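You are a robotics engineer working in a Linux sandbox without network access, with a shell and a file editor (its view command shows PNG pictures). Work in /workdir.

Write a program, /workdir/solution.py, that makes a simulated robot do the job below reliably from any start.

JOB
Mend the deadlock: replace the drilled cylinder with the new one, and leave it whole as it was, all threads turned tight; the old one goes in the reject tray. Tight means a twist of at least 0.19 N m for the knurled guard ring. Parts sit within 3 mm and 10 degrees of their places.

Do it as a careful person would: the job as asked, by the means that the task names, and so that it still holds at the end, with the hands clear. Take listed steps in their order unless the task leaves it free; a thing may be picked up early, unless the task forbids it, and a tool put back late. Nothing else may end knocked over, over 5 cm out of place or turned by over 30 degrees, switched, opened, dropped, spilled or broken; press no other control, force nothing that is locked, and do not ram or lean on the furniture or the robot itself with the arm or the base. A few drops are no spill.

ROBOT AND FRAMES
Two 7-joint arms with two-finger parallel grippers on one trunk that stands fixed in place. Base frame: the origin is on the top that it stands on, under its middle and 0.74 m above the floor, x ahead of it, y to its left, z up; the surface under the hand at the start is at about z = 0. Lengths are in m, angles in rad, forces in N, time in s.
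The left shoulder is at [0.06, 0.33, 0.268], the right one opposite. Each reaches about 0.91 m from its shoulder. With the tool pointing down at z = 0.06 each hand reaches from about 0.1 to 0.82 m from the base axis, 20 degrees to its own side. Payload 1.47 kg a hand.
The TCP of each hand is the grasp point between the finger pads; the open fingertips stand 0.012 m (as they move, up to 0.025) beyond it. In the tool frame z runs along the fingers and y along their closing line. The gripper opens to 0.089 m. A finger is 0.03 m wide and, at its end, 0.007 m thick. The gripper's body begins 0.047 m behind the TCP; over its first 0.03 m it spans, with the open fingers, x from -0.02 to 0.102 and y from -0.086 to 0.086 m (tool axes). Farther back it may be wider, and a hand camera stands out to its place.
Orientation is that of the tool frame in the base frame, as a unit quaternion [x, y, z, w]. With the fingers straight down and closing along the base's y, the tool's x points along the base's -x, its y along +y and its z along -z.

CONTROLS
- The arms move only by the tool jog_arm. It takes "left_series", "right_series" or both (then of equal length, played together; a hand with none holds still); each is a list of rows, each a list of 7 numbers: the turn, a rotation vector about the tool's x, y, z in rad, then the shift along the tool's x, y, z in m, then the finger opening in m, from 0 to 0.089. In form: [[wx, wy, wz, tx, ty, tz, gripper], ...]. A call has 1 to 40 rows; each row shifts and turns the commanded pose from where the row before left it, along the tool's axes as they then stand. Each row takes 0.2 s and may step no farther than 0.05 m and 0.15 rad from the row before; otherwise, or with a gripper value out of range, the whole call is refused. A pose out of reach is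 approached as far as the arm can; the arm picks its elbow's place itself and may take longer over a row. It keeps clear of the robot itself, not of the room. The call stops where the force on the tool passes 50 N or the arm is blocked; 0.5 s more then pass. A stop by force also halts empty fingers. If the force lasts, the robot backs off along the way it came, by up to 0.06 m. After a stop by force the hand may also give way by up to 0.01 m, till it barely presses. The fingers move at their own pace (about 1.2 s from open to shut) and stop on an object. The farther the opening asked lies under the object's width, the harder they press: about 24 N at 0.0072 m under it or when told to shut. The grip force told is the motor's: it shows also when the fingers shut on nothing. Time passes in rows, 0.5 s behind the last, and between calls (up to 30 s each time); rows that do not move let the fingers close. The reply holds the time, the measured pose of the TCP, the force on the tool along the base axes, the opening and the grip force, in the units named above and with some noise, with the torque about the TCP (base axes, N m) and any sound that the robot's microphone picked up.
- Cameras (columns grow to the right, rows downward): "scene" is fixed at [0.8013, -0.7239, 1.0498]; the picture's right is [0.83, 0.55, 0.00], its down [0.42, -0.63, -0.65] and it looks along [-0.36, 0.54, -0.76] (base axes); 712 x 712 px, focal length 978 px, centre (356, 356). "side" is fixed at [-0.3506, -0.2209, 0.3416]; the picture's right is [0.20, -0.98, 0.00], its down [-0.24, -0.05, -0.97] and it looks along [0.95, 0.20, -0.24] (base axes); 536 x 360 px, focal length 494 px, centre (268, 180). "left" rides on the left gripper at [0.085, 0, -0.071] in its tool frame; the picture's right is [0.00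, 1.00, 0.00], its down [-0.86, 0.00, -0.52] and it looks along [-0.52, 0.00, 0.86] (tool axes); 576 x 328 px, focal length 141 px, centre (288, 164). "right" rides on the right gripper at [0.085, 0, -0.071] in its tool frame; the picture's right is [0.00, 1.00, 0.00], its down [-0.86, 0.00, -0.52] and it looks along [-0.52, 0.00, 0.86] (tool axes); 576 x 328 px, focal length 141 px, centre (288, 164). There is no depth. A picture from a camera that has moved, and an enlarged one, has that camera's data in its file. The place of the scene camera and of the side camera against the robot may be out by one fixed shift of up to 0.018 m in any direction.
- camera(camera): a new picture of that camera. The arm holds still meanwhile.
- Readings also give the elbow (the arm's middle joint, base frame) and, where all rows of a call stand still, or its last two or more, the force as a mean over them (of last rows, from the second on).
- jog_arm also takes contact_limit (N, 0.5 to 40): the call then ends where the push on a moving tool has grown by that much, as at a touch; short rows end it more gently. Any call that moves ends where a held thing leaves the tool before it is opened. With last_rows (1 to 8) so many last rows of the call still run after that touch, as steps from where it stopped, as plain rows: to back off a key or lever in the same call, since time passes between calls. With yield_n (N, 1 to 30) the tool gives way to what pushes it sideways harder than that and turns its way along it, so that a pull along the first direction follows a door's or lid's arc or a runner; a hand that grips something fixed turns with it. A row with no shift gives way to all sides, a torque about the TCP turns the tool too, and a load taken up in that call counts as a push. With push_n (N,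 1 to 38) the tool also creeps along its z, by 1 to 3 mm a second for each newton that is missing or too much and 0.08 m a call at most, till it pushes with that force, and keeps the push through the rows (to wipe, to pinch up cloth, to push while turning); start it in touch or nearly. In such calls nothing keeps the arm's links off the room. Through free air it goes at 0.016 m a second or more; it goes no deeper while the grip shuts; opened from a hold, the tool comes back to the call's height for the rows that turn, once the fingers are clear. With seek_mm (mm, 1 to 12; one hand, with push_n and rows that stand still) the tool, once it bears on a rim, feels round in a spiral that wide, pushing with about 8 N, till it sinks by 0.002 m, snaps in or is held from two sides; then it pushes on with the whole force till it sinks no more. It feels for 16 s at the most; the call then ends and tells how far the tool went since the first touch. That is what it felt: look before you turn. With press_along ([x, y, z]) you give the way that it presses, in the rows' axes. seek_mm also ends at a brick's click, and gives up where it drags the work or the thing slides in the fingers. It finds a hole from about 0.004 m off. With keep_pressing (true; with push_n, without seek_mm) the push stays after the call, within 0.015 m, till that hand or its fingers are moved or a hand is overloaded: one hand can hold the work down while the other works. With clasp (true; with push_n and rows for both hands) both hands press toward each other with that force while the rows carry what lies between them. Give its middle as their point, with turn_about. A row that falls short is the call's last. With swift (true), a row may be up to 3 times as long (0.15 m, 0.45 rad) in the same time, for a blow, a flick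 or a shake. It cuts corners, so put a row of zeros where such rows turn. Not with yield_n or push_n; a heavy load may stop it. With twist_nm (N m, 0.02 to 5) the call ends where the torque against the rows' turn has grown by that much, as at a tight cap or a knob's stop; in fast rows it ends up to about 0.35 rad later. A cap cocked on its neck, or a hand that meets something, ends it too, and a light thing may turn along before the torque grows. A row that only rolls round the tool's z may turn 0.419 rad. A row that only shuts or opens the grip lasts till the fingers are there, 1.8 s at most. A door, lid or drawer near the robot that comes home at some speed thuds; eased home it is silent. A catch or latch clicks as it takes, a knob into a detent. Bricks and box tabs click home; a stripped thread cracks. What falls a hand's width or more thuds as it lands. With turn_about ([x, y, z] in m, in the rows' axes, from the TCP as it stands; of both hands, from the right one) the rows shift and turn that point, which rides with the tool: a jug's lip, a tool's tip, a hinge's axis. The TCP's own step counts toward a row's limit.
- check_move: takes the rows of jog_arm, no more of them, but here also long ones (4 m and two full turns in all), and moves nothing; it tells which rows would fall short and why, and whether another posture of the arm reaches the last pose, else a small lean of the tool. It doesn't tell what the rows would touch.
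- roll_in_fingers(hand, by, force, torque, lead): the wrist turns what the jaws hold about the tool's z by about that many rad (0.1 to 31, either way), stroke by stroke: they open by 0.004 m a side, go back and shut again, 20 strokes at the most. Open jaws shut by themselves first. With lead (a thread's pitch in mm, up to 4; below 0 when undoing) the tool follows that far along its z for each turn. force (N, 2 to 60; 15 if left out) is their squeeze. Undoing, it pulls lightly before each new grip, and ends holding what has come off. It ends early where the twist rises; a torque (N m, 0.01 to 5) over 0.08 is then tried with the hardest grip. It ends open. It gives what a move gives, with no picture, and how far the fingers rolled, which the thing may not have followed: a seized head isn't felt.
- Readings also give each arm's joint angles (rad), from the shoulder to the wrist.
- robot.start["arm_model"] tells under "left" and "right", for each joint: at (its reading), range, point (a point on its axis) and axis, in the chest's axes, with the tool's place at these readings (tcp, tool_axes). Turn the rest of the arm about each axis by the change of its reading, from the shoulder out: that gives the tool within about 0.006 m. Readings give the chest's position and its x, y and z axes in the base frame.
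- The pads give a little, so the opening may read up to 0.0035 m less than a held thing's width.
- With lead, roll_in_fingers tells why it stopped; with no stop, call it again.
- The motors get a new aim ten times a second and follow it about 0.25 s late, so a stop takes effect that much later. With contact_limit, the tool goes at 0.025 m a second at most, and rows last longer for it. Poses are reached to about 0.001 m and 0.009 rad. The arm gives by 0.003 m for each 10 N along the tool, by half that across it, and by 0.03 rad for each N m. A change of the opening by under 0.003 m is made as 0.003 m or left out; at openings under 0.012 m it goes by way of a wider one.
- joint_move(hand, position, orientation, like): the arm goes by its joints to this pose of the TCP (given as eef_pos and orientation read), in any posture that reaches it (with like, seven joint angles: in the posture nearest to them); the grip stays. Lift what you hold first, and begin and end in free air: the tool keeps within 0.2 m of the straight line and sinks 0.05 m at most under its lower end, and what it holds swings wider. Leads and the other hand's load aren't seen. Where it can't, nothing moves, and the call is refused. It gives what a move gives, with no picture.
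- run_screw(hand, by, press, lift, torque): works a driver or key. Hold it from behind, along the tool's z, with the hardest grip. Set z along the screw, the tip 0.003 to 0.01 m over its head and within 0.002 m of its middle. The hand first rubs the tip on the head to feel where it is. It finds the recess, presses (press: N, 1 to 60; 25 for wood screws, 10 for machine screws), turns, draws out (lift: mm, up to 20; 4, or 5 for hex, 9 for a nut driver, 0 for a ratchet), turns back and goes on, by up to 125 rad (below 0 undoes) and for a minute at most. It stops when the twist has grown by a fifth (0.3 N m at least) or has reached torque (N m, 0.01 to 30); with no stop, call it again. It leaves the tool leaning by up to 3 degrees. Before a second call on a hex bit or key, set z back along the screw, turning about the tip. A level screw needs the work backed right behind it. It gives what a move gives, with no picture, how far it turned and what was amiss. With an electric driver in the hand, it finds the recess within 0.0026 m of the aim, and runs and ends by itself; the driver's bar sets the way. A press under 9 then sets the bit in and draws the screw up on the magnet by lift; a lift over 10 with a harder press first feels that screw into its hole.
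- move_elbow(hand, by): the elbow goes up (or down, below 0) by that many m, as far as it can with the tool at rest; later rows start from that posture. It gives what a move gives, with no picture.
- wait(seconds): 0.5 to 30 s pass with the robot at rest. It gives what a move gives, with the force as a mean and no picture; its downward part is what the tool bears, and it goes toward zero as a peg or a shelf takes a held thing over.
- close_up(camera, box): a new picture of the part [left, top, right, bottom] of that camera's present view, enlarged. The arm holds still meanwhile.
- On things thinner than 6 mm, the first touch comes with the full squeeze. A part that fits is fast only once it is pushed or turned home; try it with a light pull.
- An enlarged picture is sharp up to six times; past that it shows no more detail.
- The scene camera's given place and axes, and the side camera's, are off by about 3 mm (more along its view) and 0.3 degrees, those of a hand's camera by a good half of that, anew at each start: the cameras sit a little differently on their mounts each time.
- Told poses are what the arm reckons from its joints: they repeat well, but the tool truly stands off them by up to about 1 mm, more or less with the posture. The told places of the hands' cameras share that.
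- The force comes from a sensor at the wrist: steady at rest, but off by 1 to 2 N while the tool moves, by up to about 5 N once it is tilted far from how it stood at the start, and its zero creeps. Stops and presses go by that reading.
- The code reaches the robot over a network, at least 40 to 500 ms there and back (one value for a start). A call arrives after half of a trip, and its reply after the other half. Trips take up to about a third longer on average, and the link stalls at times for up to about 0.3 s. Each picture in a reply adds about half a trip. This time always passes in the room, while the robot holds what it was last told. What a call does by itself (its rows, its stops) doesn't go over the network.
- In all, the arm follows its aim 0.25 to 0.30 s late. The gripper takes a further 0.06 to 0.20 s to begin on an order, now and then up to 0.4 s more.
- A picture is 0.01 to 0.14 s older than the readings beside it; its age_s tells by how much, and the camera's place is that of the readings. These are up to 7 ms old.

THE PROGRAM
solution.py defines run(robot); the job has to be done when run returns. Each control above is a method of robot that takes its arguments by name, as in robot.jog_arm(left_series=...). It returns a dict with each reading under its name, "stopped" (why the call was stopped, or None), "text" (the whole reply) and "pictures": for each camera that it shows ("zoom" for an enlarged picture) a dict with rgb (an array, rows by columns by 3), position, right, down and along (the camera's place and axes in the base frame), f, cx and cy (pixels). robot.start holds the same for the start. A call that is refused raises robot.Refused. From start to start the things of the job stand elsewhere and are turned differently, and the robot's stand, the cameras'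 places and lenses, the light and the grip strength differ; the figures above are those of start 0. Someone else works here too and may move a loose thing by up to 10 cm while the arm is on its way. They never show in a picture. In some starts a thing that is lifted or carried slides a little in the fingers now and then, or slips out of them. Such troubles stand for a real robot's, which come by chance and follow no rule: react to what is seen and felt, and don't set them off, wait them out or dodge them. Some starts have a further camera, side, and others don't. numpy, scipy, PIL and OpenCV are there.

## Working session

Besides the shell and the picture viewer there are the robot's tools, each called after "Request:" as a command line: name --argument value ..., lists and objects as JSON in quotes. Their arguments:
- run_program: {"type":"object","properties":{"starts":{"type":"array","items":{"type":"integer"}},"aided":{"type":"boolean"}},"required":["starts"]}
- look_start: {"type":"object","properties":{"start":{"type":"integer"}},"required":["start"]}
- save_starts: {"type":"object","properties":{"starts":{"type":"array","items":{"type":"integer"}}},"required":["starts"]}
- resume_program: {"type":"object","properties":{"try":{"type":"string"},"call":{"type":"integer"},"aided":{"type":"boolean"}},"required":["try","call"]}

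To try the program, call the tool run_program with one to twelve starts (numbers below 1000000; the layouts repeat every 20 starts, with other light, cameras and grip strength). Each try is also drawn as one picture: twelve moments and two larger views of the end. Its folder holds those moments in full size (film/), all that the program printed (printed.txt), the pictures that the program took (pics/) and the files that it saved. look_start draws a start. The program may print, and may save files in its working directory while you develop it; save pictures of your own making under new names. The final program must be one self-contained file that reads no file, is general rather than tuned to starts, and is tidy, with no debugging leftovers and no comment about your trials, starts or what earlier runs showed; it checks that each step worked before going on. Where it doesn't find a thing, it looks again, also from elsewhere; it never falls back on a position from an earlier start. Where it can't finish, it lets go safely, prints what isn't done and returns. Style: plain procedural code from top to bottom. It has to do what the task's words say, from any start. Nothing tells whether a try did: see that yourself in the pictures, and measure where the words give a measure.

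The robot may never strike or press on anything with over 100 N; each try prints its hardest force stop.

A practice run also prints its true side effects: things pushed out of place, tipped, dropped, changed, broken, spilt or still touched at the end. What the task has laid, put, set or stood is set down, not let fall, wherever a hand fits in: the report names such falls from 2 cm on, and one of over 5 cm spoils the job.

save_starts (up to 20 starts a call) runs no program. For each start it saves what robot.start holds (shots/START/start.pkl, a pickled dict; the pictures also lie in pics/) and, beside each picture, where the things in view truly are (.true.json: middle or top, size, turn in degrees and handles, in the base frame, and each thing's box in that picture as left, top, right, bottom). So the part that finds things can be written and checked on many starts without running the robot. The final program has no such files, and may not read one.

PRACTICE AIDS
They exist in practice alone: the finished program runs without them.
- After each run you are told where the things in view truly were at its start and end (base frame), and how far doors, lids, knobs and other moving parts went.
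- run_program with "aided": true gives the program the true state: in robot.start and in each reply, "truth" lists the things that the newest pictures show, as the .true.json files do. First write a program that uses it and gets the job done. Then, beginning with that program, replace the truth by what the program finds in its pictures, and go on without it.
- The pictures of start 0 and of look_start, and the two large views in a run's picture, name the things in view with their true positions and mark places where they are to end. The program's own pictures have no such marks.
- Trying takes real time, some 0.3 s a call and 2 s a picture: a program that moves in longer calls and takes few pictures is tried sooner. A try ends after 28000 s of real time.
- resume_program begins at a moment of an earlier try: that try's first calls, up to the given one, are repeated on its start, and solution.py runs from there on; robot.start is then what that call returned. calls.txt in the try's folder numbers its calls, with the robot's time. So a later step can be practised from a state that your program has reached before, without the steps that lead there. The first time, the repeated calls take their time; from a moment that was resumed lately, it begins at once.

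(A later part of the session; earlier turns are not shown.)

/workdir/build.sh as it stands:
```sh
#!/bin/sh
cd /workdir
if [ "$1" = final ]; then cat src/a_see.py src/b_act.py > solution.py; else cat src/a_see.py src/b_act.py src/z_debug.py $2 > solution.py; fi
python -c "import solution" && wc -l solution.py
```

```bash
cd /workdir && sed -n 400,800p src/b_act.py; cat src/z_debug.py
```

```text
    return np.r_[pose[:3], pose[3:] * (1 if marks[0] > marks[1] else -1)]


def resting_poses(part, places, fallen):
    """The ways in which a part can stand, and if it has fallen also lie, at these places."""
    floors = places * [1, 1, 0] + floor_under(places)[:, None] * UP
    poses = [poses_of(floors + part.half * UP, UP)]
    if fallen:
        poses.append(poses_of(floors + part.radius * UP, unit(np.arange(0, 2 * np.pi if part is RING else np.pi, np.pi / 8))))
        poses.append(poses_of(floors[:len(floors) if part is RING else 0] + part.half * UP, -UP))
    if len(places) and apart(places, S.lock).min() < 0.01:
        poses.append(poses_of([at(S.lock, part.seat + lift) for lift in np.arange(0, 0.027, 0.002)], UP))
    return np.vstack(poses)


def spot_part(part, views, middle, radius, wrong):
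    """The likeliest pose of a part in these views, leaving out places that were tried in vain."""
    places = disc(at(middle, 0), radius, 0.004)
    others = [S.where[other.name] for other in PARTS if other is not part and other.name in S.where]
    for pose in wrong + [pose for pose in others if not on_lock(pose) and not wrong]:
        places = places[apart(places, pose) > 0.015]
    places = places[np.min([beside(thing, places) for thing in tall_obstacles()], 0) > -0.02]
    if part is NEW:
        places = places[yellowness(views, places + (floor_under(places) + 0.017)[:, None] * UP) > S.bench_tint + 0.08]
    return fit(part, resting_poses(part, places, part.name in S.where), views, tumbling, 0.004, 0.0008, 10)


def glance(part, goal):
    """One close look from where the grip would begin; True if the part stands upright about where it was expected."""
    guess = S.where[part.name]
    point, yaw, lean = plan_grip(part, goal)
    make_room(point)
    S.gap = 0.089
    travel(at(point, max(HOVER, point[2] + 0.03)), wrap(yaw - heading(point)), lean)
    view = close_view(guess, 0.05)
    pose, score = fit(part, resting_poses(part, disc(guess, 0.025, 0.002), False), [view], standing(view), 0.002, 0.0003)
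    if score < 0.5 or not right_colour(part, pose, [view]):
        return False
    if not on_lock(pose):
        error = floor_under(pose) + part.half - pose[2]
        if abs(error) > 0.005:
            return False
        pose[:3] += (pose[:3] - view.position) * error / (pose[2] - view.position[2])
    if part is NEW:
        turn = keyway_turn(view, pose[:3] + NEW.half * UP)
        if turn is None:
            return False
        S.turn[NEW.name] = turn
    S.where[part.name] = pose
    return True


def study(part):
    """Three close looks, for a part that may have fallen over; True if it is about where it was expected."""
    guess = S.where[part.name]
    views = look_around(guess, 0.04)
    guesses = np.vstack([guess, resting_poses(part, disc(guess, 0.018, 0.003), True)])
    pose, score = fit(part, guesses, views, tumbling, 0.003, 0.0004, 6)
    if score < 0.35 or not right_colour(part, pose, views):
        return False
    if part is NEW:
        pose = keyway_end(pose, views)
        turn = keyway_turn(views[-1], pose[:3] + NEW.half * pose[3:])
        S.turn[NEW.name] = turn or 0.0
    elif part is not RING and pose[5] < 0:
        pose[3:] *= -1
    S.where[part.name] = pose
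    return True


def locate(part, goal):
    """Measures where a part is now; if it is not where it was, searches ever farther."""
    if part.name in S.where and (glance(part, goal) if S.where[part.name][5] > 0.98 else study(part)):
        return
    last, wrong = S.where.get(part.name, S.lock), []
    for middle, radius in ((last, 0.14), (last, 0.24), (S.lock, 0.36)):
        views = look_around(middle, radius)
        for _ in range(2):
            pose, score = spot_part(part, views, middle, radius, wrong)
            if score < 0.25:
                break
            S.where[part.name] = pose
            if (abs(pose[5]) > 0.9 and glance(part, goal)) or study(part):
                return
            wrong.append(pose)
    raise Unfinished(f'the {part.name} was not found')


def check_hold(part):
    """Measures how the part sits in the fingers, where it may have slid; returns by how much that was news."""
    point, axes = tool()
    middle, axis = point + axes @ S.hold[:3], axes @ S.hold[3:]
    view = close_view(middle + 0.4 * part.half * axis, part.radius + 0.014)
    slides = [middle + x * axes[:, 0] + z * axes[:, 2] for x in np.arange(-5, 6) * 0.0015 for z in np.arange(-3, 9) * 0.0015]
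    across = np.cross(axes[:, 1], axis)
    shifting = [shift(axes[:, 0]), shift(axes[:, 1]), shift(2 * normal(middle - view.position))]
    pose, score = fit(part, poses_of(slides, axis), [view], lambda _: shifting, 0.0015, 0.0002)
    tilted, tilted_score = fit(part, poses_of(slides, normal(axis + np.outer(np.arange(-4, 5) * 0.08, across))), [view],
                               lambda _: shifting + [np.r_[-40 * part.half * across, 40 * across]], 0.0015, 0.0002)
    if tilted_score > score + 0.06:
        pose, score = tilted, tilted_score
    if score < 0.35:
        return 0.0
    news = np.linalg.norm(pose[:3] - middle) + part.half * np.linalg.norm(pose[3:] - axis)
    S.hold = np.r_[axes.T @ (pose[:3] - point), axes.T @ pose[3:]]
    turn = keyway_turn(view, pose[:3] + NEW.half * pose[3:]) if part is NEW and pose[5] > 0.98 else None
    if turn is not None:
        news += part.radius * abs(wrap(turn - bearing(axes[:, 1]) - S.hold_turn))
        S.hold_turn = turn - bearing(axes[:, 1])
    return news


# ---------------------------------------------------------------- handling the parts

def take_hold_of(part, pose):
    point, axes = tool()
    S.held, S.hold = part, np.r_[axes.T @ (pose[:3] - point), axes.T @ pose[3:]] * [1, 0, 1, 1, 0, 1]
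    S.hold_turn = S.turn.get(part.name, 0.0) - bearing(axes[:, 1])


def let_go_of(part):
    """Notes where a part that has left the fingers is to be expected."""
    point, axes = tool()
    middle, axis = point + axes @ S.hold[:3], axes @ S.hold[3:]
    axis = UP * np.sign(axis[2]) if abs(axis[2]) > 0.7 else normal(axis * [1, 1, 0])
    height = part.seat if apart(middle, S.lock) < 0.004 else floor_under(middle) + extent(part, axis[2])
    S.held, S.where[part.name] = None, np.r_[at(middle, height), axis]
    if part.name in S.turn:
        S.turn[part.name] = S.hold_turn + bearing(axes[:, 1])


def release(part):
    let_go_of(part)
    fingers(2 * part.radius + 0.02)
    rise(HOVER)


def grip_ring(wrist):
    """Takes a fresh grip on the guard ring, centred on the lock, with the wrist wound to this angle."""
    if reading('gripper_force') > 5:
        fingers(0.072)
    S.gap = 0.072
    roll(wrist - posture()[1], 0.4)
    if lower(at(S.lock, 0.073), facing(heading(S.lock) + wrist, 0.0), 8):
        raise Setback('the fingers met something on their way round the guard ring')
    fingers(2 * RING.radius - 0.015)
    if not gripping(RING):
        raise Setback('the fingers did not find the guard ring')


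def unscrew():
    """Undoes the guard ring stroke by stroke, till a light pull lifts it."""
    for _ in range(10):
        grip_ring(-WRIST_RANGE)
        roll(2 * WRIST_RANGE, 0.2)
        point = tool()[0]
        if not rise(point[2] + 0.006, contact_limit=8) and gripping(RING):
            return take_hold_of(RING, np.r_[tool()[0] - RING.depth * UP, UP])
    raise Unfinished('the guard ring does not come off')


def screw_down():
    """Runs the guard ring down its thread, then turns it in small steps; returns the twist that it bore."""
    for _ in range(10):
        grip_ring(WRIST_RANGE)
        if roll(-2 * WRIST_RANGE, 0.14, 0.0016, twist_nm=0.14):
            grip_ring(WRIST_RANGE)
            twist = 0.0
            for _ in range(45):
                roll(-0.03, 0.04)
                twist = max(twist, reading('wrist_torque')[2])
                if twist > 0.45:
                    break
            if twist > 0.28:
                fingers(0.072)
                rise(HOVER)
                return twist
    raise Setback('the guard ring does not take its thread')


def pick(part, goal):
    pose = S.where[part.name]
    if part is RING and on_lock(pose):
        unscrew()
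    else:
        point, yaw, lean = plan_grip(part, goal)
        S.gap = 2 * part.radius + 0.02
        travel(at(point, max(HOVER, point[2] + 0.03)), wrap(yaw - heading(point)), lean)
        if lower(point, facing(yaw, lean), 6) and tool()[0][2] > point[2] + 0.004:
            raise Setback(f'the fingers met something on their way to the {part.name}')
        fingers(2 * part.radius - 0.015)
        if not gripping(part):
            raise Setback(f'the fingers did not find the {part.name}')
        take_hold_of(part, pose)
    if rise(carrying_height(*tool()), **({'contact_limit': 20} if on_lock(pose) else {})):
        release(part)
        raise Setback(f'the {part.name} is stuck')


def set_down(part, goal):
    """Lowers the held part till it touches the floor of the tray, or a clear piece of bench, and lets go."""
    for _ in range(3):
        point, yaw, lean = plan_release(part, goal)
        travel(point, wrap(yaw - heading(point)), lean)
        if goal != 'tray':
            break
        before = S.tray
        if not spot_tray([wide_view()], S.tray, 0.14):
            set_down(part, 'bench')
            find_tray()
            raise Setback('the reject tray was not where it had been')
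        if apart(S.tray, before) < 0.01:
            break
    check_hold(part)
    axes = facing(yaw, lean)
    offset, axis = axes @ S.hold[:3], axes @ S.hold[3:]
    point[2] = floor_under(point + offset) + extent(part, axis[2]) - offset[2]
    for force in (3, 6):
        lower(point - 0.005 * UP, axes, force)
        if tool()[0][2] < point[2] + (0.003 if force == 3 else 0.011):
            return release(part)
    S.taken.append(point + offset)
    raise Setback(f'something lay under the {part.name}')


def insert(part, twist):
    """Lines the held part up over the lock, lowers it, feels for the way in if it catches, and lets go."""
    for look in range(4):
        yaw = bearing(S.lock[3:]) + twist - S.hold_turn + np.pi / 2 if part.name in S.turn else heading(S.lock) + posture()[1]
        axes = facing(yaw, held_tilt())
        point = at(S.lock, part.seat) - axes @ S.hold[:3]
        if abs(held_tilt()) > 0.07 or abs(wrap(yaw - heading(point))) > WRIST_RANGE + 0.2:
            return set_down(part, 'bench')
        if look == 3 or (look and news < 0.0015):
            break
        travel(point, wrap(yaw - heading(point)), held_tilt())
        news = check_hold(part)
    follow([(at(point, carrying_height(point, axes) - 0.008), axes)], 0.005)
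    lower(point - 0.003 * UP, axes, 5)
    if tool()[0][2] > point[2] + (0.007 if part is RING else 0.003):
        jog([[0] * 6] * 10, push_n=10, seek_mm=3)
    if tool()[0][2] > point[2] + (0.012 if part is RING else 0.004):
        raise Setback(f'the {part.name} did not go on')
    release(part)


def arrived(part, goal):
    pose = S.where[part.name]
    if goal == 'lock':
        keyed = part is not NEW or abs(wrap(S.turn[NEW.name] - bearing(S.lock[3:]))) < np.radians(9)
        return on_lock(pose) and keyed and pose[2] < part.seat + (0.012 if part is RING else 0.0025)
    return pose[2] < 0.032 and (beside(tray_block(), pose[:3]) < 0) == (goal == 'tray')


def recover(setback):
    """Gets the hand clear after a setback; what it holds, it keeps."""
    print(f'{setback}; trying again')
    try:
        if not S.held:
            fingers(min(max(reading('grip_width') + 0.016, S.gap), 0.089))
        rise(carrying_height(*tool()) if S.held else HOVER + 0.01)
    except Setback as another:
        print(another)


def bring(part, goal):
    """Takes a part to the 'bench', the 'tray' or the 'lock', till a look shows it there."""
    misses = 0
    for _ in range(12):
        try:
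            if not S.held:
                locate(part, goal)
                if arrived(part, goal):
                    return
                pick(part, goal)
            if goal == 'lock' and misses % 4 < 3:
                misses += 1
                insert(part, (0.0, 0.08, -0.08)[misses % 4 - 1] if part is NEW and S.jammed else 0.0)
            else:
                misses += 1
                set_down(part, 'bench' if goal == 'lock' else goal)
        except Setback as setback:
            recover(setback)
        S.jammed = S.held is not None
    raise Unfinished(f'the {part.name} could not be brought to the {goal}')


# ---------------------------------------------------------------- the job

def survey():
    """Finds the lock and what stands round it, and makes sure of the new cylinder before anything is undone."""
    views = find_lock()
    S.bench_tint = np.median(yellowness(views, disc(S.lock, 0.25, 0.01)))
    find_leaflet(views)
    if not spot_tray(views, S.lock, 0.36):
        find_tray()
    make_room(S.tray)
    pose, score = spot_part(NEW, views, S.lock, 0.36, [])
    if score > 0.25:
        S.where[NEW.name] = pose
    calibrate()
    for part in (RING, COLLAR, OLD):
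        S.where[part.name] = np.r_[at(S.lock, part.seat), UP]
    S.turn[COLLAR.name] = bearing(S.lock[3:])
    locate(NEW, 'bench')


def fit_guard_ring():
    for _ in range(3):
        bring(RING, 'lock')
        try:
            twist = screw_down()
            locate(RING, 'lock')
            if on_lock(S.where[RING.name]) and S.where[RING.name][2] < RING.seat + 0.0018:
                print(f'the guard ring is home and bore {twist:.2f} N m')
                return
        except Setback as setback:
            recover(setback)
        bring(RING, 'bench')
    raise Unfinished('the guard ring does not go home')


def clear_off():
    """Sets down whatever is still held and lifts the open hand away."""
    for _ in range(3):
        try:
            if S.held:
                set_down(S.held, 'bench')
            fingers(min(reading('grip_width') + 0.02, 0.089))
            rise(0.22)
            return
        except (Setback, Unfinished) as trouble:
            recover(trouble)


def run(robot):
    vars(S).update(robot=robot, reply=robot.start, hand='left', gap=0.089, held=None, jammed=False, camera_error=np.zeros(3),
                   lock=None, tray=None, leaflet=None, where={}, turn={}, taken=[])
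    steps = [('find the lock and its parts', survey),
             ('take the guard ring off', lambda: bring(RING, 'bench')),
             ('take the collar off', lambda: bring(COLLAR, 'bench')),
             ('put the drilled cylinder in the reject tray', lambda: bring(OLD, 'tray')),
             ('put the new cylinder in', lambda: bring(NEW, 'lock')),
             ('put the collar back', lambda: bring(COLLAR, 'lock')),
             ('screw the guard ring tight', fit_guard_ring)]
    try:
        while steps:
            steps[0][1]()
            steps.pop(0)
        print('the deadlock is mended')
    except (Setback, Unfinished, robot.Refused) as trouble:
        print(f'{trouble}; not done: ' + ', '.join(name for name, _ in steps))
    clear_off()


# ================= development tail
import pickle, time, sys, traceback
np.set_printoptions(precision=1, suppress=True, linewidth=200)
_LOG = []; _T = {}
_NAMES = {'guard ring': 'knurled guard ring', 'collar': 'hardened steel collar'}
def _mm(p): return np.round(np.asarray(p)[:3] * 1000, 1)
def _say(*a): print('%6.1f' % S.reply['time_s'], *a)
class _Robot:
    def __init__(s, r): s.r = r; s.start = r.start; s.Refused = r.Refused; s.note(r.start)
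    def note(s, r):
        for t in r.get('truth') or []: _T[t['name']] = t
    def __getattr__(s, n):
        f = getattr(s.r, n)
        def g(**k):
            r = f(**k); s.note(r)
            if n == 'jog_arm':
                h = S.hand; o = {a: b for a, b in k.items() if not a.endswith('series')}
                extra = [l for l in r['text'].split('\n') if not l.startswith(('left', 'right', 'chest', 'time_s', 'stops so far', 'mean force'))]
                if o or extra or len(k[h + '_series']) == 1 or _VERBOSE:
                    print('%6.1f' % r['time_s'], ' jog', h[0], len(k[h + '_series']), o or '', _mm(r[h + '_eef_pos']), 'F', r[h + '_ft_force'], 'Tz', r[h + '_wrist_torque'][2], 'w', r[h + '_grip_width'], r[h + '_gripper_force'], 'q7', r[h + '_joint angles'][6], ' | '.join(extra).split('; the commanded')[0][:260])
            return r
        return g
_VERBOSE = False
_make_view = make_view
def make_view(picture):
    v = _make_view(picture); v.rgb = picture['rgb']; return v
_fit = fit
def fit(thing, poses, views, freedom, step, slack, tries=4):
    t = time.time(); pose, score = _fit(thing, poses, views, freedom, step, slack, tries)
    who = sys._getframe(1).f_code.co_name
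    tr = _T.get(_NAMES.get(thing.name, thing.name)) if thing.name != 'keyway' else _T.get('new cylinder')
    e = ''
    if tr and pose is not None and 'centre' in tr:
        c = np.array(tr['centre'], float)
        if 'cyl' in tr['name'] and tr['tilt'] < 5: c -= 0.0015 * unit(np.radians(tr['yaw'] - 90.0))
        e = 'ERR %s yaw %s tilt %s' % (_mm(pose[:3] - c), tr['yaw'], tr['tilt'])
    if who != '<genexpr>':
        _say('  fit', who, thing.name, 's=%.2f' % score, None if pose is None else '%s dir %.1f tilt %.1f' % (_mm(pose), np.degrees(bearing(pose[3:])), np.degrees(np.arccos(np.clip(pose[5], -1, 1)))), e, 'n=%d %.1fs' % (len(poses), time.time() - t))
        _LOG.append(dict(who=who, name=thing.name, pose=None if pose is None else pose.copy(), score=score, truth=dict(_T), t=S.reply['time_s'], tool=tool(), hold=getattr(S, 'hold', None), state={k: getattr(S, k, None) for k in ('lock', 'tray', 'leaflet', 'bench_tint', 'hand')}, where=dict(S.where),
                         views=[{k: getattr(v, k) for k in ('position', 'right', 'down', 'along', 'f', 'cx', 'cy', 'rgb')} for v in views]))
    return pose, score
def _wrap(name, show=lambda r: r):
    f = globals()[name]
    def g(*a):
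        if name in ('bring', 'pick', 'insert', 'set_down', 'screw_down', 'look_around'): _say(name.upper(), *[getattr(x, 'name', _mm(x) if isinstance(x, np.ndarray) else x) for x in a])
        r = f(*a)
        if show: _say('  ', name, show(r))
        return r
    globals()[name] = g
for _n in ('bring', 'pick', 'insert', 'set_down', 'screw_down', 'look_around'): _wrap(_n, None)
for _n in ('plan_grip', 'plan_release'): _wrap(_n, lambda r: '%s wrist %.2f lean %.2f' % (_mm(r[0]), wrap(r[1] - heading(r[0])), r[2]))
_wrap('calibrate', lambda r: '%s %.2f cam %s tint %.2f' % (_mm(S.lock), np.degrees(bearing(S.lock[3:])), _mm(S.camera_error), S.bench_tint))
_wrap('check_hold', lambda r: 'news %.1f hold %s tilt %.1f' % (r * 1000, _mm(S.hold), np.degrees(held_tilt())))
_rc = right_colour
def right_colour(part, pose, views):
    r = _rc(part, pose, views)
    if part in (OLD, NEW): _say('   colour', part.name, '%.2f' % (yellowness(views, pose[:3] + np.outer([-0.01, 0, 0.01, 0.015], pose[3:])).mean() - S.bench_tint), r)
    return r
_run = run
def run(robot):
    try: _run(_Robot(robot))
    except Exception: traceback.print_exc(file=sys.stdout)
    finally: pickle.dump(_LOG, open('log.pkl', 'wb'))
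```

```bash
cd /workdir && ./build.sh dev
```

```text
1084 solution.py
```

Request:
run_program --starts '[0,3,12,14]' --aided true

```text
start 0: the program ran to its end; ended at 474 s after 287 calls; force stops 0; side effects: none; picture: runs/010_start0/film.png
truly, at the start (base frame, m): new cylinder middle [0.477, -0.18, 0.02], turned -101.0 degrees; knurled guard ring middle [0.45, -0.05, 0.059], turned 0.0 degrees; drilled cylinder middle [0.45, -0.052, 0.05], turned 0.0 degrees; door scrap top [0.25, -0.055, 0.004], turned 0.0 degrees; leaflet middle [0.536, 0.221, 0.133], turned -20.0 degrees; reject tray middle [0.25, -0.055, 0.015], turned 0.0 degrees
truly, at the end (base frame, m): new cylinder middle [0.451, -0.051, 0.05], turned -3.0 degrees; hardened steel collar middle [0.476, -0.201, 0.008], turned -7.0 degrees; knurled guard ring middle [0.376, -0.2, 0.015], turned -10.0 degrees; drilled cylinder middle [0.253, -0.056, 0.024], turned 25.0 degrees; door scrap top [0.251, -0.054, 0.004], turned 0.0 degrees; leaflet middle [0.536, 0.221, 0.133], turned -20.0 degrees; reject tray middle [0.251, -0.054, 0.015], turned 0.0 degrees
  jog r 18 {'contact_limit': 6} [ 481.  -206.4   30.6] F [-0.1, -0.3, 0.2] Tz -0.01 w 0.0595 0.0 q7 1.082 
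 445.1  jog r 1  [ 481.  -206.4   30.5] F [-0.2, -0.2, 0.0] Tz -0.02 w 0.0385 23.9 q7 1.082 
 446.3 INSERT collar 0.0
 446.3 SET_DOWN collar bench
 446.3    plan_release [ 479.9 -205.6   30.5] wrist -1.19 lean -0.30
 447.9   fit check_hold collar s=0.63 [ 476.2 -200.1   53.8] dir 36.2 tilt 0.4 ERR [ 0.2 -0.1 -0.2] yaw -7.0 tilt 0 n=132 0.1s
 447.9   fit check_hold collar s=0.66 [ 475.8 -199.5   53.4] dir -18.4 tilt 0.7 ERR [-0.2  0.5 -0.6] yaw -7.0 tilt 0 n=1188 0.2s
 447.9    check_hold news 0.5 hold [-0.2 -0.2 23.7] tilt -17.2
 451.3  jog r 11 {'contact_limit': 3} [ 479.3 -205.5   30.2] F [-0.8, -0.5, 0.6] Tz -0.01 w 0.0385 24.2 q7 1.072 stopped in row 11 (right hand): the force on the tool changed by as much as was asked
 452.5  jog r 1  [ 479.3 -205.5   30.2] F [-0.2, -0.2, -0.1] Tz 0.0 w 0.0595 0.1 q7 1.072 
 454.0    plan_grip [ 479.3 -205.1   29.5] wrist -1.19 lean -0.30
 455.4  jog r 1  [ 479.7 -205.6  114.7] F [-0.3, 0.0, -0.1] Tz -0.01 w 0.0889 0.1 q7 1.007 
 455.4   fit glance collar s=0.63 [ 475.1 -199.9    7.8] dir 0.0 tilt 0.0 ERR [ 0.1  0.1 -0.2] yaw -7.0 tilt 0 n=489 0.1s
 455.4 PICK collar lock
 455.4    plan_grip [ 479.3 -205.1   29.5] wrist -1.19 lean -0.30
 457.1  jog r 1  [ 479.1 -204.9  115.6] F [-0.3, -0.3, -0.2] Tz -0.03 w 0.0595 0.1 q7 0.991 
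 461.2  jog r 18 {'contact_limit': 6} [ 478.1 -204.4   29. ] F [-0.1, 0.0, 0.0] Tz -0.01 w 0.0595 0.0 q7 1.066 
 462.6  jog r 1  [ 478.2 -204.3   29. ] F [0.1, 0.0, 0.3] Tz -0.01 w 0.0381 23.6 q7 1.075 
 463.8 SET_DOWN collar bench
 463.8    plan_release [ 479.  -204.5   29. ] wrist -1.19 lean -0.31
 465.3   fit check_hold collar s=0.58 [ 476.2 -200.1   53. ] dir -174.4 tilt 0.1 ERR [ 0.2 -0.1  0. ] yaw -6.0 tilt 1 n=132 0.1s
 465.3   fit check_hold collar s=0.61 [ 475.8 -199.8   52.7] dir -61.3 tilt 0.6 ERR [-0.2  0.2 -0.3] yaw -6.0 tilt 1 n=1188 0.1s
 465.3    check_hold news 0.9 hold [ 1.1 -0.5 21.5] tilt -17.7
 468.6  jog r 11 {'contact_limit': 3} [ 479.6 -205.3   29. ] F [-0.3, -0.6, 0.6] Tz 0.0 w 0.0381 23.8 q7 1.056 stopped in row 11 (right hand): the force on the tool changed by as much as was asked
 469.8  jog r 1  [ 479.5 -205.2   28.9] F [-0.2, 0.0, 0.1] Tz -0.01 w 0.0595 0.0 q7 1.056 
the collar could not be brought to the lock; not done: put the collar back, screw the guard ring tight
 472.6  jog r 1  [ 479.2 -204.8  114.9] F [-0.1, -0.1, -0.3] Tz -0.01 w 0.0794 0.0 q7 0.99

start 3: the program ran to its end; ended at 410 s after 239 calls; force stops 0; side effects: none; picture: runs/010_start3/film.png
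truly, at the start (base frame, m): new cylinder middle [0.433, -0.316, 0.02], turned -38.0 degrees; knurled guard ring middle [0.283, -0.212, 0.059], turned -45.0 degrees; drilled cylinder middle [0.282, -0.213, 0.05], turned -45.0 degrees; door scrap top [0.138, -0.074, 0.004], turned -45.0 degrees; leaflet middle [0.491, -0.012, 0.133], turned -35.0 degrees
truly, at the end (base frame, m): new cylinder middle [0.282, -0.214, 0.05], turned -47.0 degrees; hardened steel collar middle [0.433, -0.313, 0.008], turned -71.0 degrees; knurled guard ring middle [0.359, -0.388, 0.015], turned -76.0 degrees; drilled cylinder middle [0.141, -0.087, 0.024], turned 5.0 degrees; door scrap top [0.138, -0.073, 0.004], turned -45.0 degrees; leaflet middle [0.491, -0.012, 0.133], turned -35.0 degrees; reject tray middle [0.138, -0.073, 0.015], turned -45.0 degrees
0.0 q7 -2.007 
 378.0  jog r 18 {'contact_limit': 6} [ 434.4 -319.1   28.7] F [0.2, 0.5, 0.3] Tz 0.01 w 0.0596 0.0 q7 -2.278 
 379.5  jog r 1  [ 434.4 -319.1   28.8] F [0.6, 0.5, 0.3] Tz 0.02 w 0.0381 28.0 q7 -2.278 
 380.9 INSERT collar 0.0
 380.9 SET_DOWN collar bench
 380.9    plan_release [ 433.5 -319.6   28.8] wrist 1.62 lean 0.30
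 382.2   fit check_hold collar s=0.54 [ 433.7 -313.2   53.3] dir 156.5 tilt 0.2 ERR [ 0.7 -1.2  0.3] yaw -71.0 tilt 0 n=132 0.1s
 382.2   fit check_hold collar s=0.56 [ 433.6 -313.1   53.5] dir 102.6 tilt 1.1 ERR [ 0.6 -1.1  0.5] yaw -71.0 tilt 0 n=1188 0.1s
 382.2    check_hold news 0.8 hold [-0.6  0.3 22.1] tilt 17.2
 385.7  jog r 11 {'contact_limit': 3} [ 433.7 -319.4   28.9] F [0.2, 0.1, 0.5] Tz 0.02 w 0.0381 27.8 q7 -2.279 stopped in row 11 (right hand): the force on the tool changed by as much as was asked
 386.9  jog r 1  [ 433.7 -319.4   28.8] F [0.3, 0.6, 0.1] Tz 0.01 w 0.0596 0.0 q7 -2.279 
 388.8    plan_grip [ 434.1 -320.2   29.5] wrist 1.62 lean 0.30
 390.1  jog r 1  [ 434.3 -320.   114.9] F [0.1, 0.6, 0.0] Tz 0.01 w 0.0888 0.1 q7 -2.004 
 390.1   fit glance collar s=0.77 [ 433.6 -313.     7. ] dir 0.0 tilt 0.0 ERR [ 0.6 -1.  -1. ] yaw -71.0 tilt 0 n=489 0.1s
 390.1 PICK collar lock
 390.1    plan_grip [ 434.1 -319.6   29.5] wrist 1.62 lean 0.30
 391.9  jog r 1  [ 434.3 -319.   114.9] F [0.2, 0.5, 0.1] Tz 0.01 w 0.0596 0.1 q7 -2.002 
 396.1  jog r 18 {'contact_limit': 6} [ 434.1 -319.8   30.2] F [0.4, 0.4, 0.0] Tz 0.02 w 0.0596 0.0 q7 -2.279 
 397.8  jog r 1  [ 434.1 -319.7   30.4] F [0.3, 0.4, 0.6] Tz 0.03 w 0.0381 27.6 q7 -2.279 
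 399.0 SET_DOWN collar bench
 399.0    plan_release [ 433.5 -319.8   30.4] wrist 1.62 lean 0.31
 400.4   fit check_hold collar s=0.55 [ 433.7 -312.1   53.4] dir -178.5 tilt 0.1 ERR [-0.3 -1.1  0.4] yaw -71.0 tilt 0 n=132 0.1s
 400.4   fit check_hold collar s=0.58 [ 433.7 -312.1   53.2] dir 97.0 tilt 1.4 ERR [-0.3 -1.1  0.2] yaw -71.0 tilt 0 n=1188 0.2s
 400.4    check_hold news 0.5 hold [-0.6 -0.  23.5] tilt 17.5
 403.9  jog r 11 {'contact_limit': 3} [ 433.4 -320.4   30.2] F [0.3, 0.4, 0.1] Tz 0.02 w 0.0381 27.9 q7 -2.274 stopped in row 11 (right hand): the force on the tool changed by as much as was asked
 405.2  jog r 1  [ 433.4 -320.4   30.1] F [0.3, 0.5, 0.1] Tz 0.02 w 0.0596 0.1 q7 -2.274 
the collar could not be brought to the lock; not done: put the collar back, screw the guard ring tight
 408.2  jog r 1  [ 432.8 -320.   115.3] F [0.4, 0.4, 0.3] Tz 0.02 w 0.0795 0.0 q7 -2.016

start 12: the program ran to its end; ended at 413 s after 252 calls; force stops 0; side effects: none; picture: runs/010_start12/film.png
truly, at the start (base frame, m): new cylinder middle [0.12, 0.077, 0.02], turned 102.0 degrees; knurled guard ring middle [0.25, 0.25, 0.059], turned -90.0 degrees; drilled cylinder middle [0.248, 0.25, 0.05], turned -90.0 degrees; door scrap top [0.245, 0.45, 0.004], turned -90.0 degrees; leaflet middle [0.5, 0.298, 0.133], turned -70.0 degrees; reject tray middle [0.245, 0.45, 0.015], turned -90.0 degrees
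truly, at the end (base frame, m): new cylinder middle [0.248, 0.25, 0.05], turned -91.0 degrees; hardened steel collar middle [0.326, 0.1, 0.008], turned -144.0 degrees; knurled guard ring middle [0.226, 0.076, 0.015], turned -126.0 degrees; drilled cylinder middle [0.246, 0.447, 0.024], turned -35.0 degrees; door scrap top [0.246, 0.451, 0.004], turned -90.0 degrees; leaflet middle [0.5, 0.298, 0.133], turned -70.0 degrees; reject tray middle [0.246, 0.451, 0.015], turned -90.0 degrees
.02 w 0.0597 0.1 q7 2.423 
 377.7    plan_grip [320.2  95.4  29.5] wrist 1.62 lean 0.30
 378.5  jog r 1  [503.1   2.8 359.8] F [0.0, -0.1, 0.2] Tz -0.01 w 0.06 0.0 q7 -2.37 
 379.9  jog l 1  [320.8  96.  114.3] F [1.1, 0.1, 0.1] Tz 0.01 w 0.0889 0.0 q7 1.759 
 379.9   fit glance collar s=0.56 [325.5 100.2   7.1] dir 0.0 tilt 0.0 ERR [ 0.5  0.2 -0.9] yaw -144.0 tilt 0 n=489 0.2s
 379.9 PICK collar lock
 379.9    plan_grip [321.3  95.   29.5] wrist 1.62 lean 0.30
 381.7  jog l 1  [320.9  94.6 115.2] F [1.1, 0.1, 0.0] Tz 0.01 w 0.0597 0.1 q7 1.77 
 385.9  jog l 18 {'contact_limit': 6} [321.6  95.3  28.5] F [1.0, 0.1, 0.1] Tz 0.01 w 0.0597 0.0 q7 2.435 
 387.5  jog l 1  [321.5  95.2  28.5] F [0.9, 0.3, 0.2] Tz 0.01 w 0.0384 27.9 q7 2.429 
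 388.8 INSERT collar 0.0
 388.8 SET_DOWN collar bench
 388.8    plan_release [321.   95.5  28.5] wrist 1.62 lean 0.31
 390.1   fit check_hold collar s=0.50 [325.4 100.4  54. ] dir -169.9 tilt 0.1 ERR [0.4 0.4 0. ] yaw -144.0 tilt 0 n=132 0.1s
 390.1   fit check_hold collar s=0.50 [325.5 100.3  54.1] dir -132.4 tilt 0.9 ERR [0.5 0.3 0.1] yaw -144.0 tilt 0 n=1188 0.2s
 390.1    check_hold news 0.2 hold [-0.3 -0.1 21.8] tilt 17.5
 393.3  jog l 11 {'contact_limit': 3} [321.2  95.6  30.7] F [0.6, -0.1, 0.4] Tz 0.02 w 0.038 27.9 q7 2.429 stopped in row 11 (left hand): the force on the tool changed by as much as was asked
 394.6  jog l 1  [321.2  95.6  30.7] F [1.0, 0.0, 0.1] Tz 0.02 w 0.0597 0.1 q7 2.429 
 396.2    plan_grip [320.7  95.2  29.5] wrist 1.62 lean 0.30
 397.0  jog r 1  [503.1   2.8 359.8] F [0.0, 0.1, 0.2] Tz -0.01 w 0.06 0.0 q7 -2.37 
 398.4  jog l 1  [320.8  95.9 115.3] F [1.0, 0.0, 0.0] Tz 0.01 w 0.0889 0.0 q7 1.744 
 398.4   fit glance collar s=0.54 [324.8  99.9   6.9] dir 0.0 tilt 0.0 ERR [-0.2 -0.1 -1.1] yaw -144.0 tilt 0 n=489 0.2s
 398.4 PICK collar lock
 398.4    plan_grip [320.6  94.8  29.5] wrist 1.62 lean 0.30
 400.2  jog l 1  [321.4  94.4 115.1] F [1.0, 0.1, 0.0] Tz 0.01 w 0.0597 0.0 q7 1.749 
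 404.4  jog l 18 {'contact_limit': 6} [321.1  94.9  29.8] F [1.0, 0.2, 0.1] Tz 0.0 w 0.0597 0.1 q7 1.927 
 406.0  jog l 1  [321.1  94.9  29.7] F [0.9, 0.2, 0.1] Tz 0.01 w 0.0384 27.9 q7 1.925 
the collar slipped out of the fingers; trying again
 408.6  jog l 1  [321.   94.7  75.8] F [1.0, 0.1, -0.1] Tz 0.01 w 0.0543 0.1 q7 1.888 
the collar could not be brought to the lock; not done: put the collar back, screw the guard ring tight
 411.1  jog l 1  [321.3  94.9 125.3] F [1.2, 0.0, -0.3] Tz 0.02 w 0.0745 0.0 q7 1.707

start 14: the program ran to its end; ended at 464 s after 256 calls; force stops 0; side effects: none; picture: runs/010_start14/film.png
truly, at the start (base frame, m): new cylinder middle [0.225, -0.046, 0.02], turned -5.0 degrees; knurled guard ring middle [0.2, 0.15, 0.059], turned -90.0 degrees; drilled cylinder middle [0.198, 0.15, 0.05], turned -90.0 degrees; door scrap top [0.195, 0.35, 0.004], turned -90.0 degrees; door viewer box middle [0.655, -0.4, 0.04], turned -83.0 degrees; leaflet middle [0.506, 0.253, 0.133], turned -72.0 degrees; reject tray middle [0.195, 0.35, 0.015], turned -90.0 degrees; door chain box middle [0.655, 0.71, 0.035], turned -97.0 degrees
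truly, at the end (base frame, m): new cylinder middle [0.199, 0.149, 0.05], turned -91.0 degrees; hardened steel collar middle [0.199, -0.025, 0.008], turned -142.0 degrees; knurled guard ring middle [0.374, 0.099, 0.015], turned -163.0 degrees; drilled cylinder middle [0.21, 0.347, 0.024], turned -153.0 degrees; door scrap top [0.195, 0.35, 0.004], turned -90.0 degrees; door viewer box middle [0.655, -0.4, 0.04], turned -83.0 degrees; leaflet middle [0.506, 0.253, 0.133], turned -72.0 degrees; reject tray middle [0.195, 0.35, 0.015], turned -90.0 degrees
-0.7, -0.5, 0.0] Tz -0.04 w 0.0597 0.1 q7 1.127 
 430.0  jog l 17 {'contact_limit': 6} [205.7 -20.9  30.2] F [-0.5, -0.6, 0.1] Tz -0.04 w 0.0597 0.0 q7 1.031 
 431.5  jog l 1  [206.4 -21.6  30.3] F [-0.2, -0.5, 0.2] Tz -0.04 w 0.0384 23.0 q7 1.031 
 432.9 INSERT collar 0.0
 432.9 SET_DOWN collar bench
 432.9    plan_release [206.5 -21.7  30.3] wrist 1.58 lean -0.30
 434.4   fit check_hold collar s=0.72 [199.  -24.7  53.4] dir 113.2 tilt 0.1 ERR [0.  0.3 0.4] yaw -141.0 tilt 0 n=132 0.2s
 434.4   fit check_hold collar s=0.75 [198.8 -24.8  53.2] dir 34.5 tilt 0.4 ERR [-0.2  0.2  0.2] yaw -141.0 tilt 0 n=1188 0.2s
 434.4    check_hold news 0.8 hold [-0.8 -0.5 24. ] tilt -17.3
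 438.2  jog l 11 {'contact_limit': 3} [206.7 -21.4  30.3] F [-0.2, -0.1, 0.5] Tz -0.04 w 0.0384 22.9 q7 1.033 stopped in row 11 (left hand): the force on the tool changed by as much as was asked
 439.5  jog l 1  [206.6 -21.3  30.2] F [-0.6, -0.5, -0.1] Tz -0.03 w 0.0597 0.0 q7 1.033 
 441.2    plan_grip [205.5 -21.4  29.5] wrist 1.58 lean -0.30
 442.8  jog l 1  [206.4 -22.  114.7] F [-0.6, -0.6, -0.1] Tz -0.04 w 0.0887 0.0 q7 1.115 
 442.8   fit glance collar s=0.69 [199.6 -23.8   7.3] dir 0.0 tilt 0.0 ERR [-0.4  0.2 -0.7] yaw -141.0 tilt 0 n=489 0.1s
 442.8 PICK collar lock
 442.8    plan_grip [206.  -21.1  29.5] wrist 1.58 lean -0.30
 444.8  jog l 1  [205.6 -21.3 114.8] F [-0.6, -0.6, 0.2] Tz -0.04 w 0.0597 0.0 q7 1.133 
 449.1  jog l 18 {'contact_limit': 6} [205.3 -21.1  29.6] F [-0.6, -0.6, 0.1] Tz -0.04 w 0.0597 0.1 q7 1.044 
 450.7  jog l 1  [205.2 -20.8  30.7] F [-0.8, -0.7, 0.1] Tz -0.04 w 0.038 23.2 q7 1.044 
 452.0 SET_DOWN collar bench
 452.0    plan_release [205.5 -22.1  30.7] wrist 1.58 lean -0.30
 453.5   fit check_hold collar s=0.72 [199.4 -23.6  53.6] dir -66.8 tilt 0.1 ERR [-0.6  0.4 -0.4] yaw -142.0 tilt 0 n=132 0.1s
 453.5   fit check_hold collar s=0.76 [198.8 -23.7  53.3] dir 12.0 tilt 0.7 ERR [-1.2  0.3 -0.7] yaw -142.0 tilt 0 n=1188 0.1s
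 453.5    check_hold news 0.5 hold [ 0.6 -0.2 23.9] tilt -17.2
 457.2  jog l 11 {'contact_limit': 3} [204.8 -22.8  30.7] F [-0.3, -0.7, 0.5] Tz -0.05 w 0.038 23.1 q7 1.045 stopped in row 11 (left hand): the force on the tool changed by as much as was asked
 458.5  jog l 1  [205.4 -23.5  30.2] F [-0.6, -0.7, 0.0] Tz -0.04 w 0.0597 0.1 q7 1.045 
the collar could not be brought to the lock; not done: put the collar back, screw the guard ring tight
 461.6  jog l 1  [205.6 -22.9 115. ] F [-0.8, -0.6, 0.1] Tz -0.04 w 0.0796 0.1 q7 1.124
```

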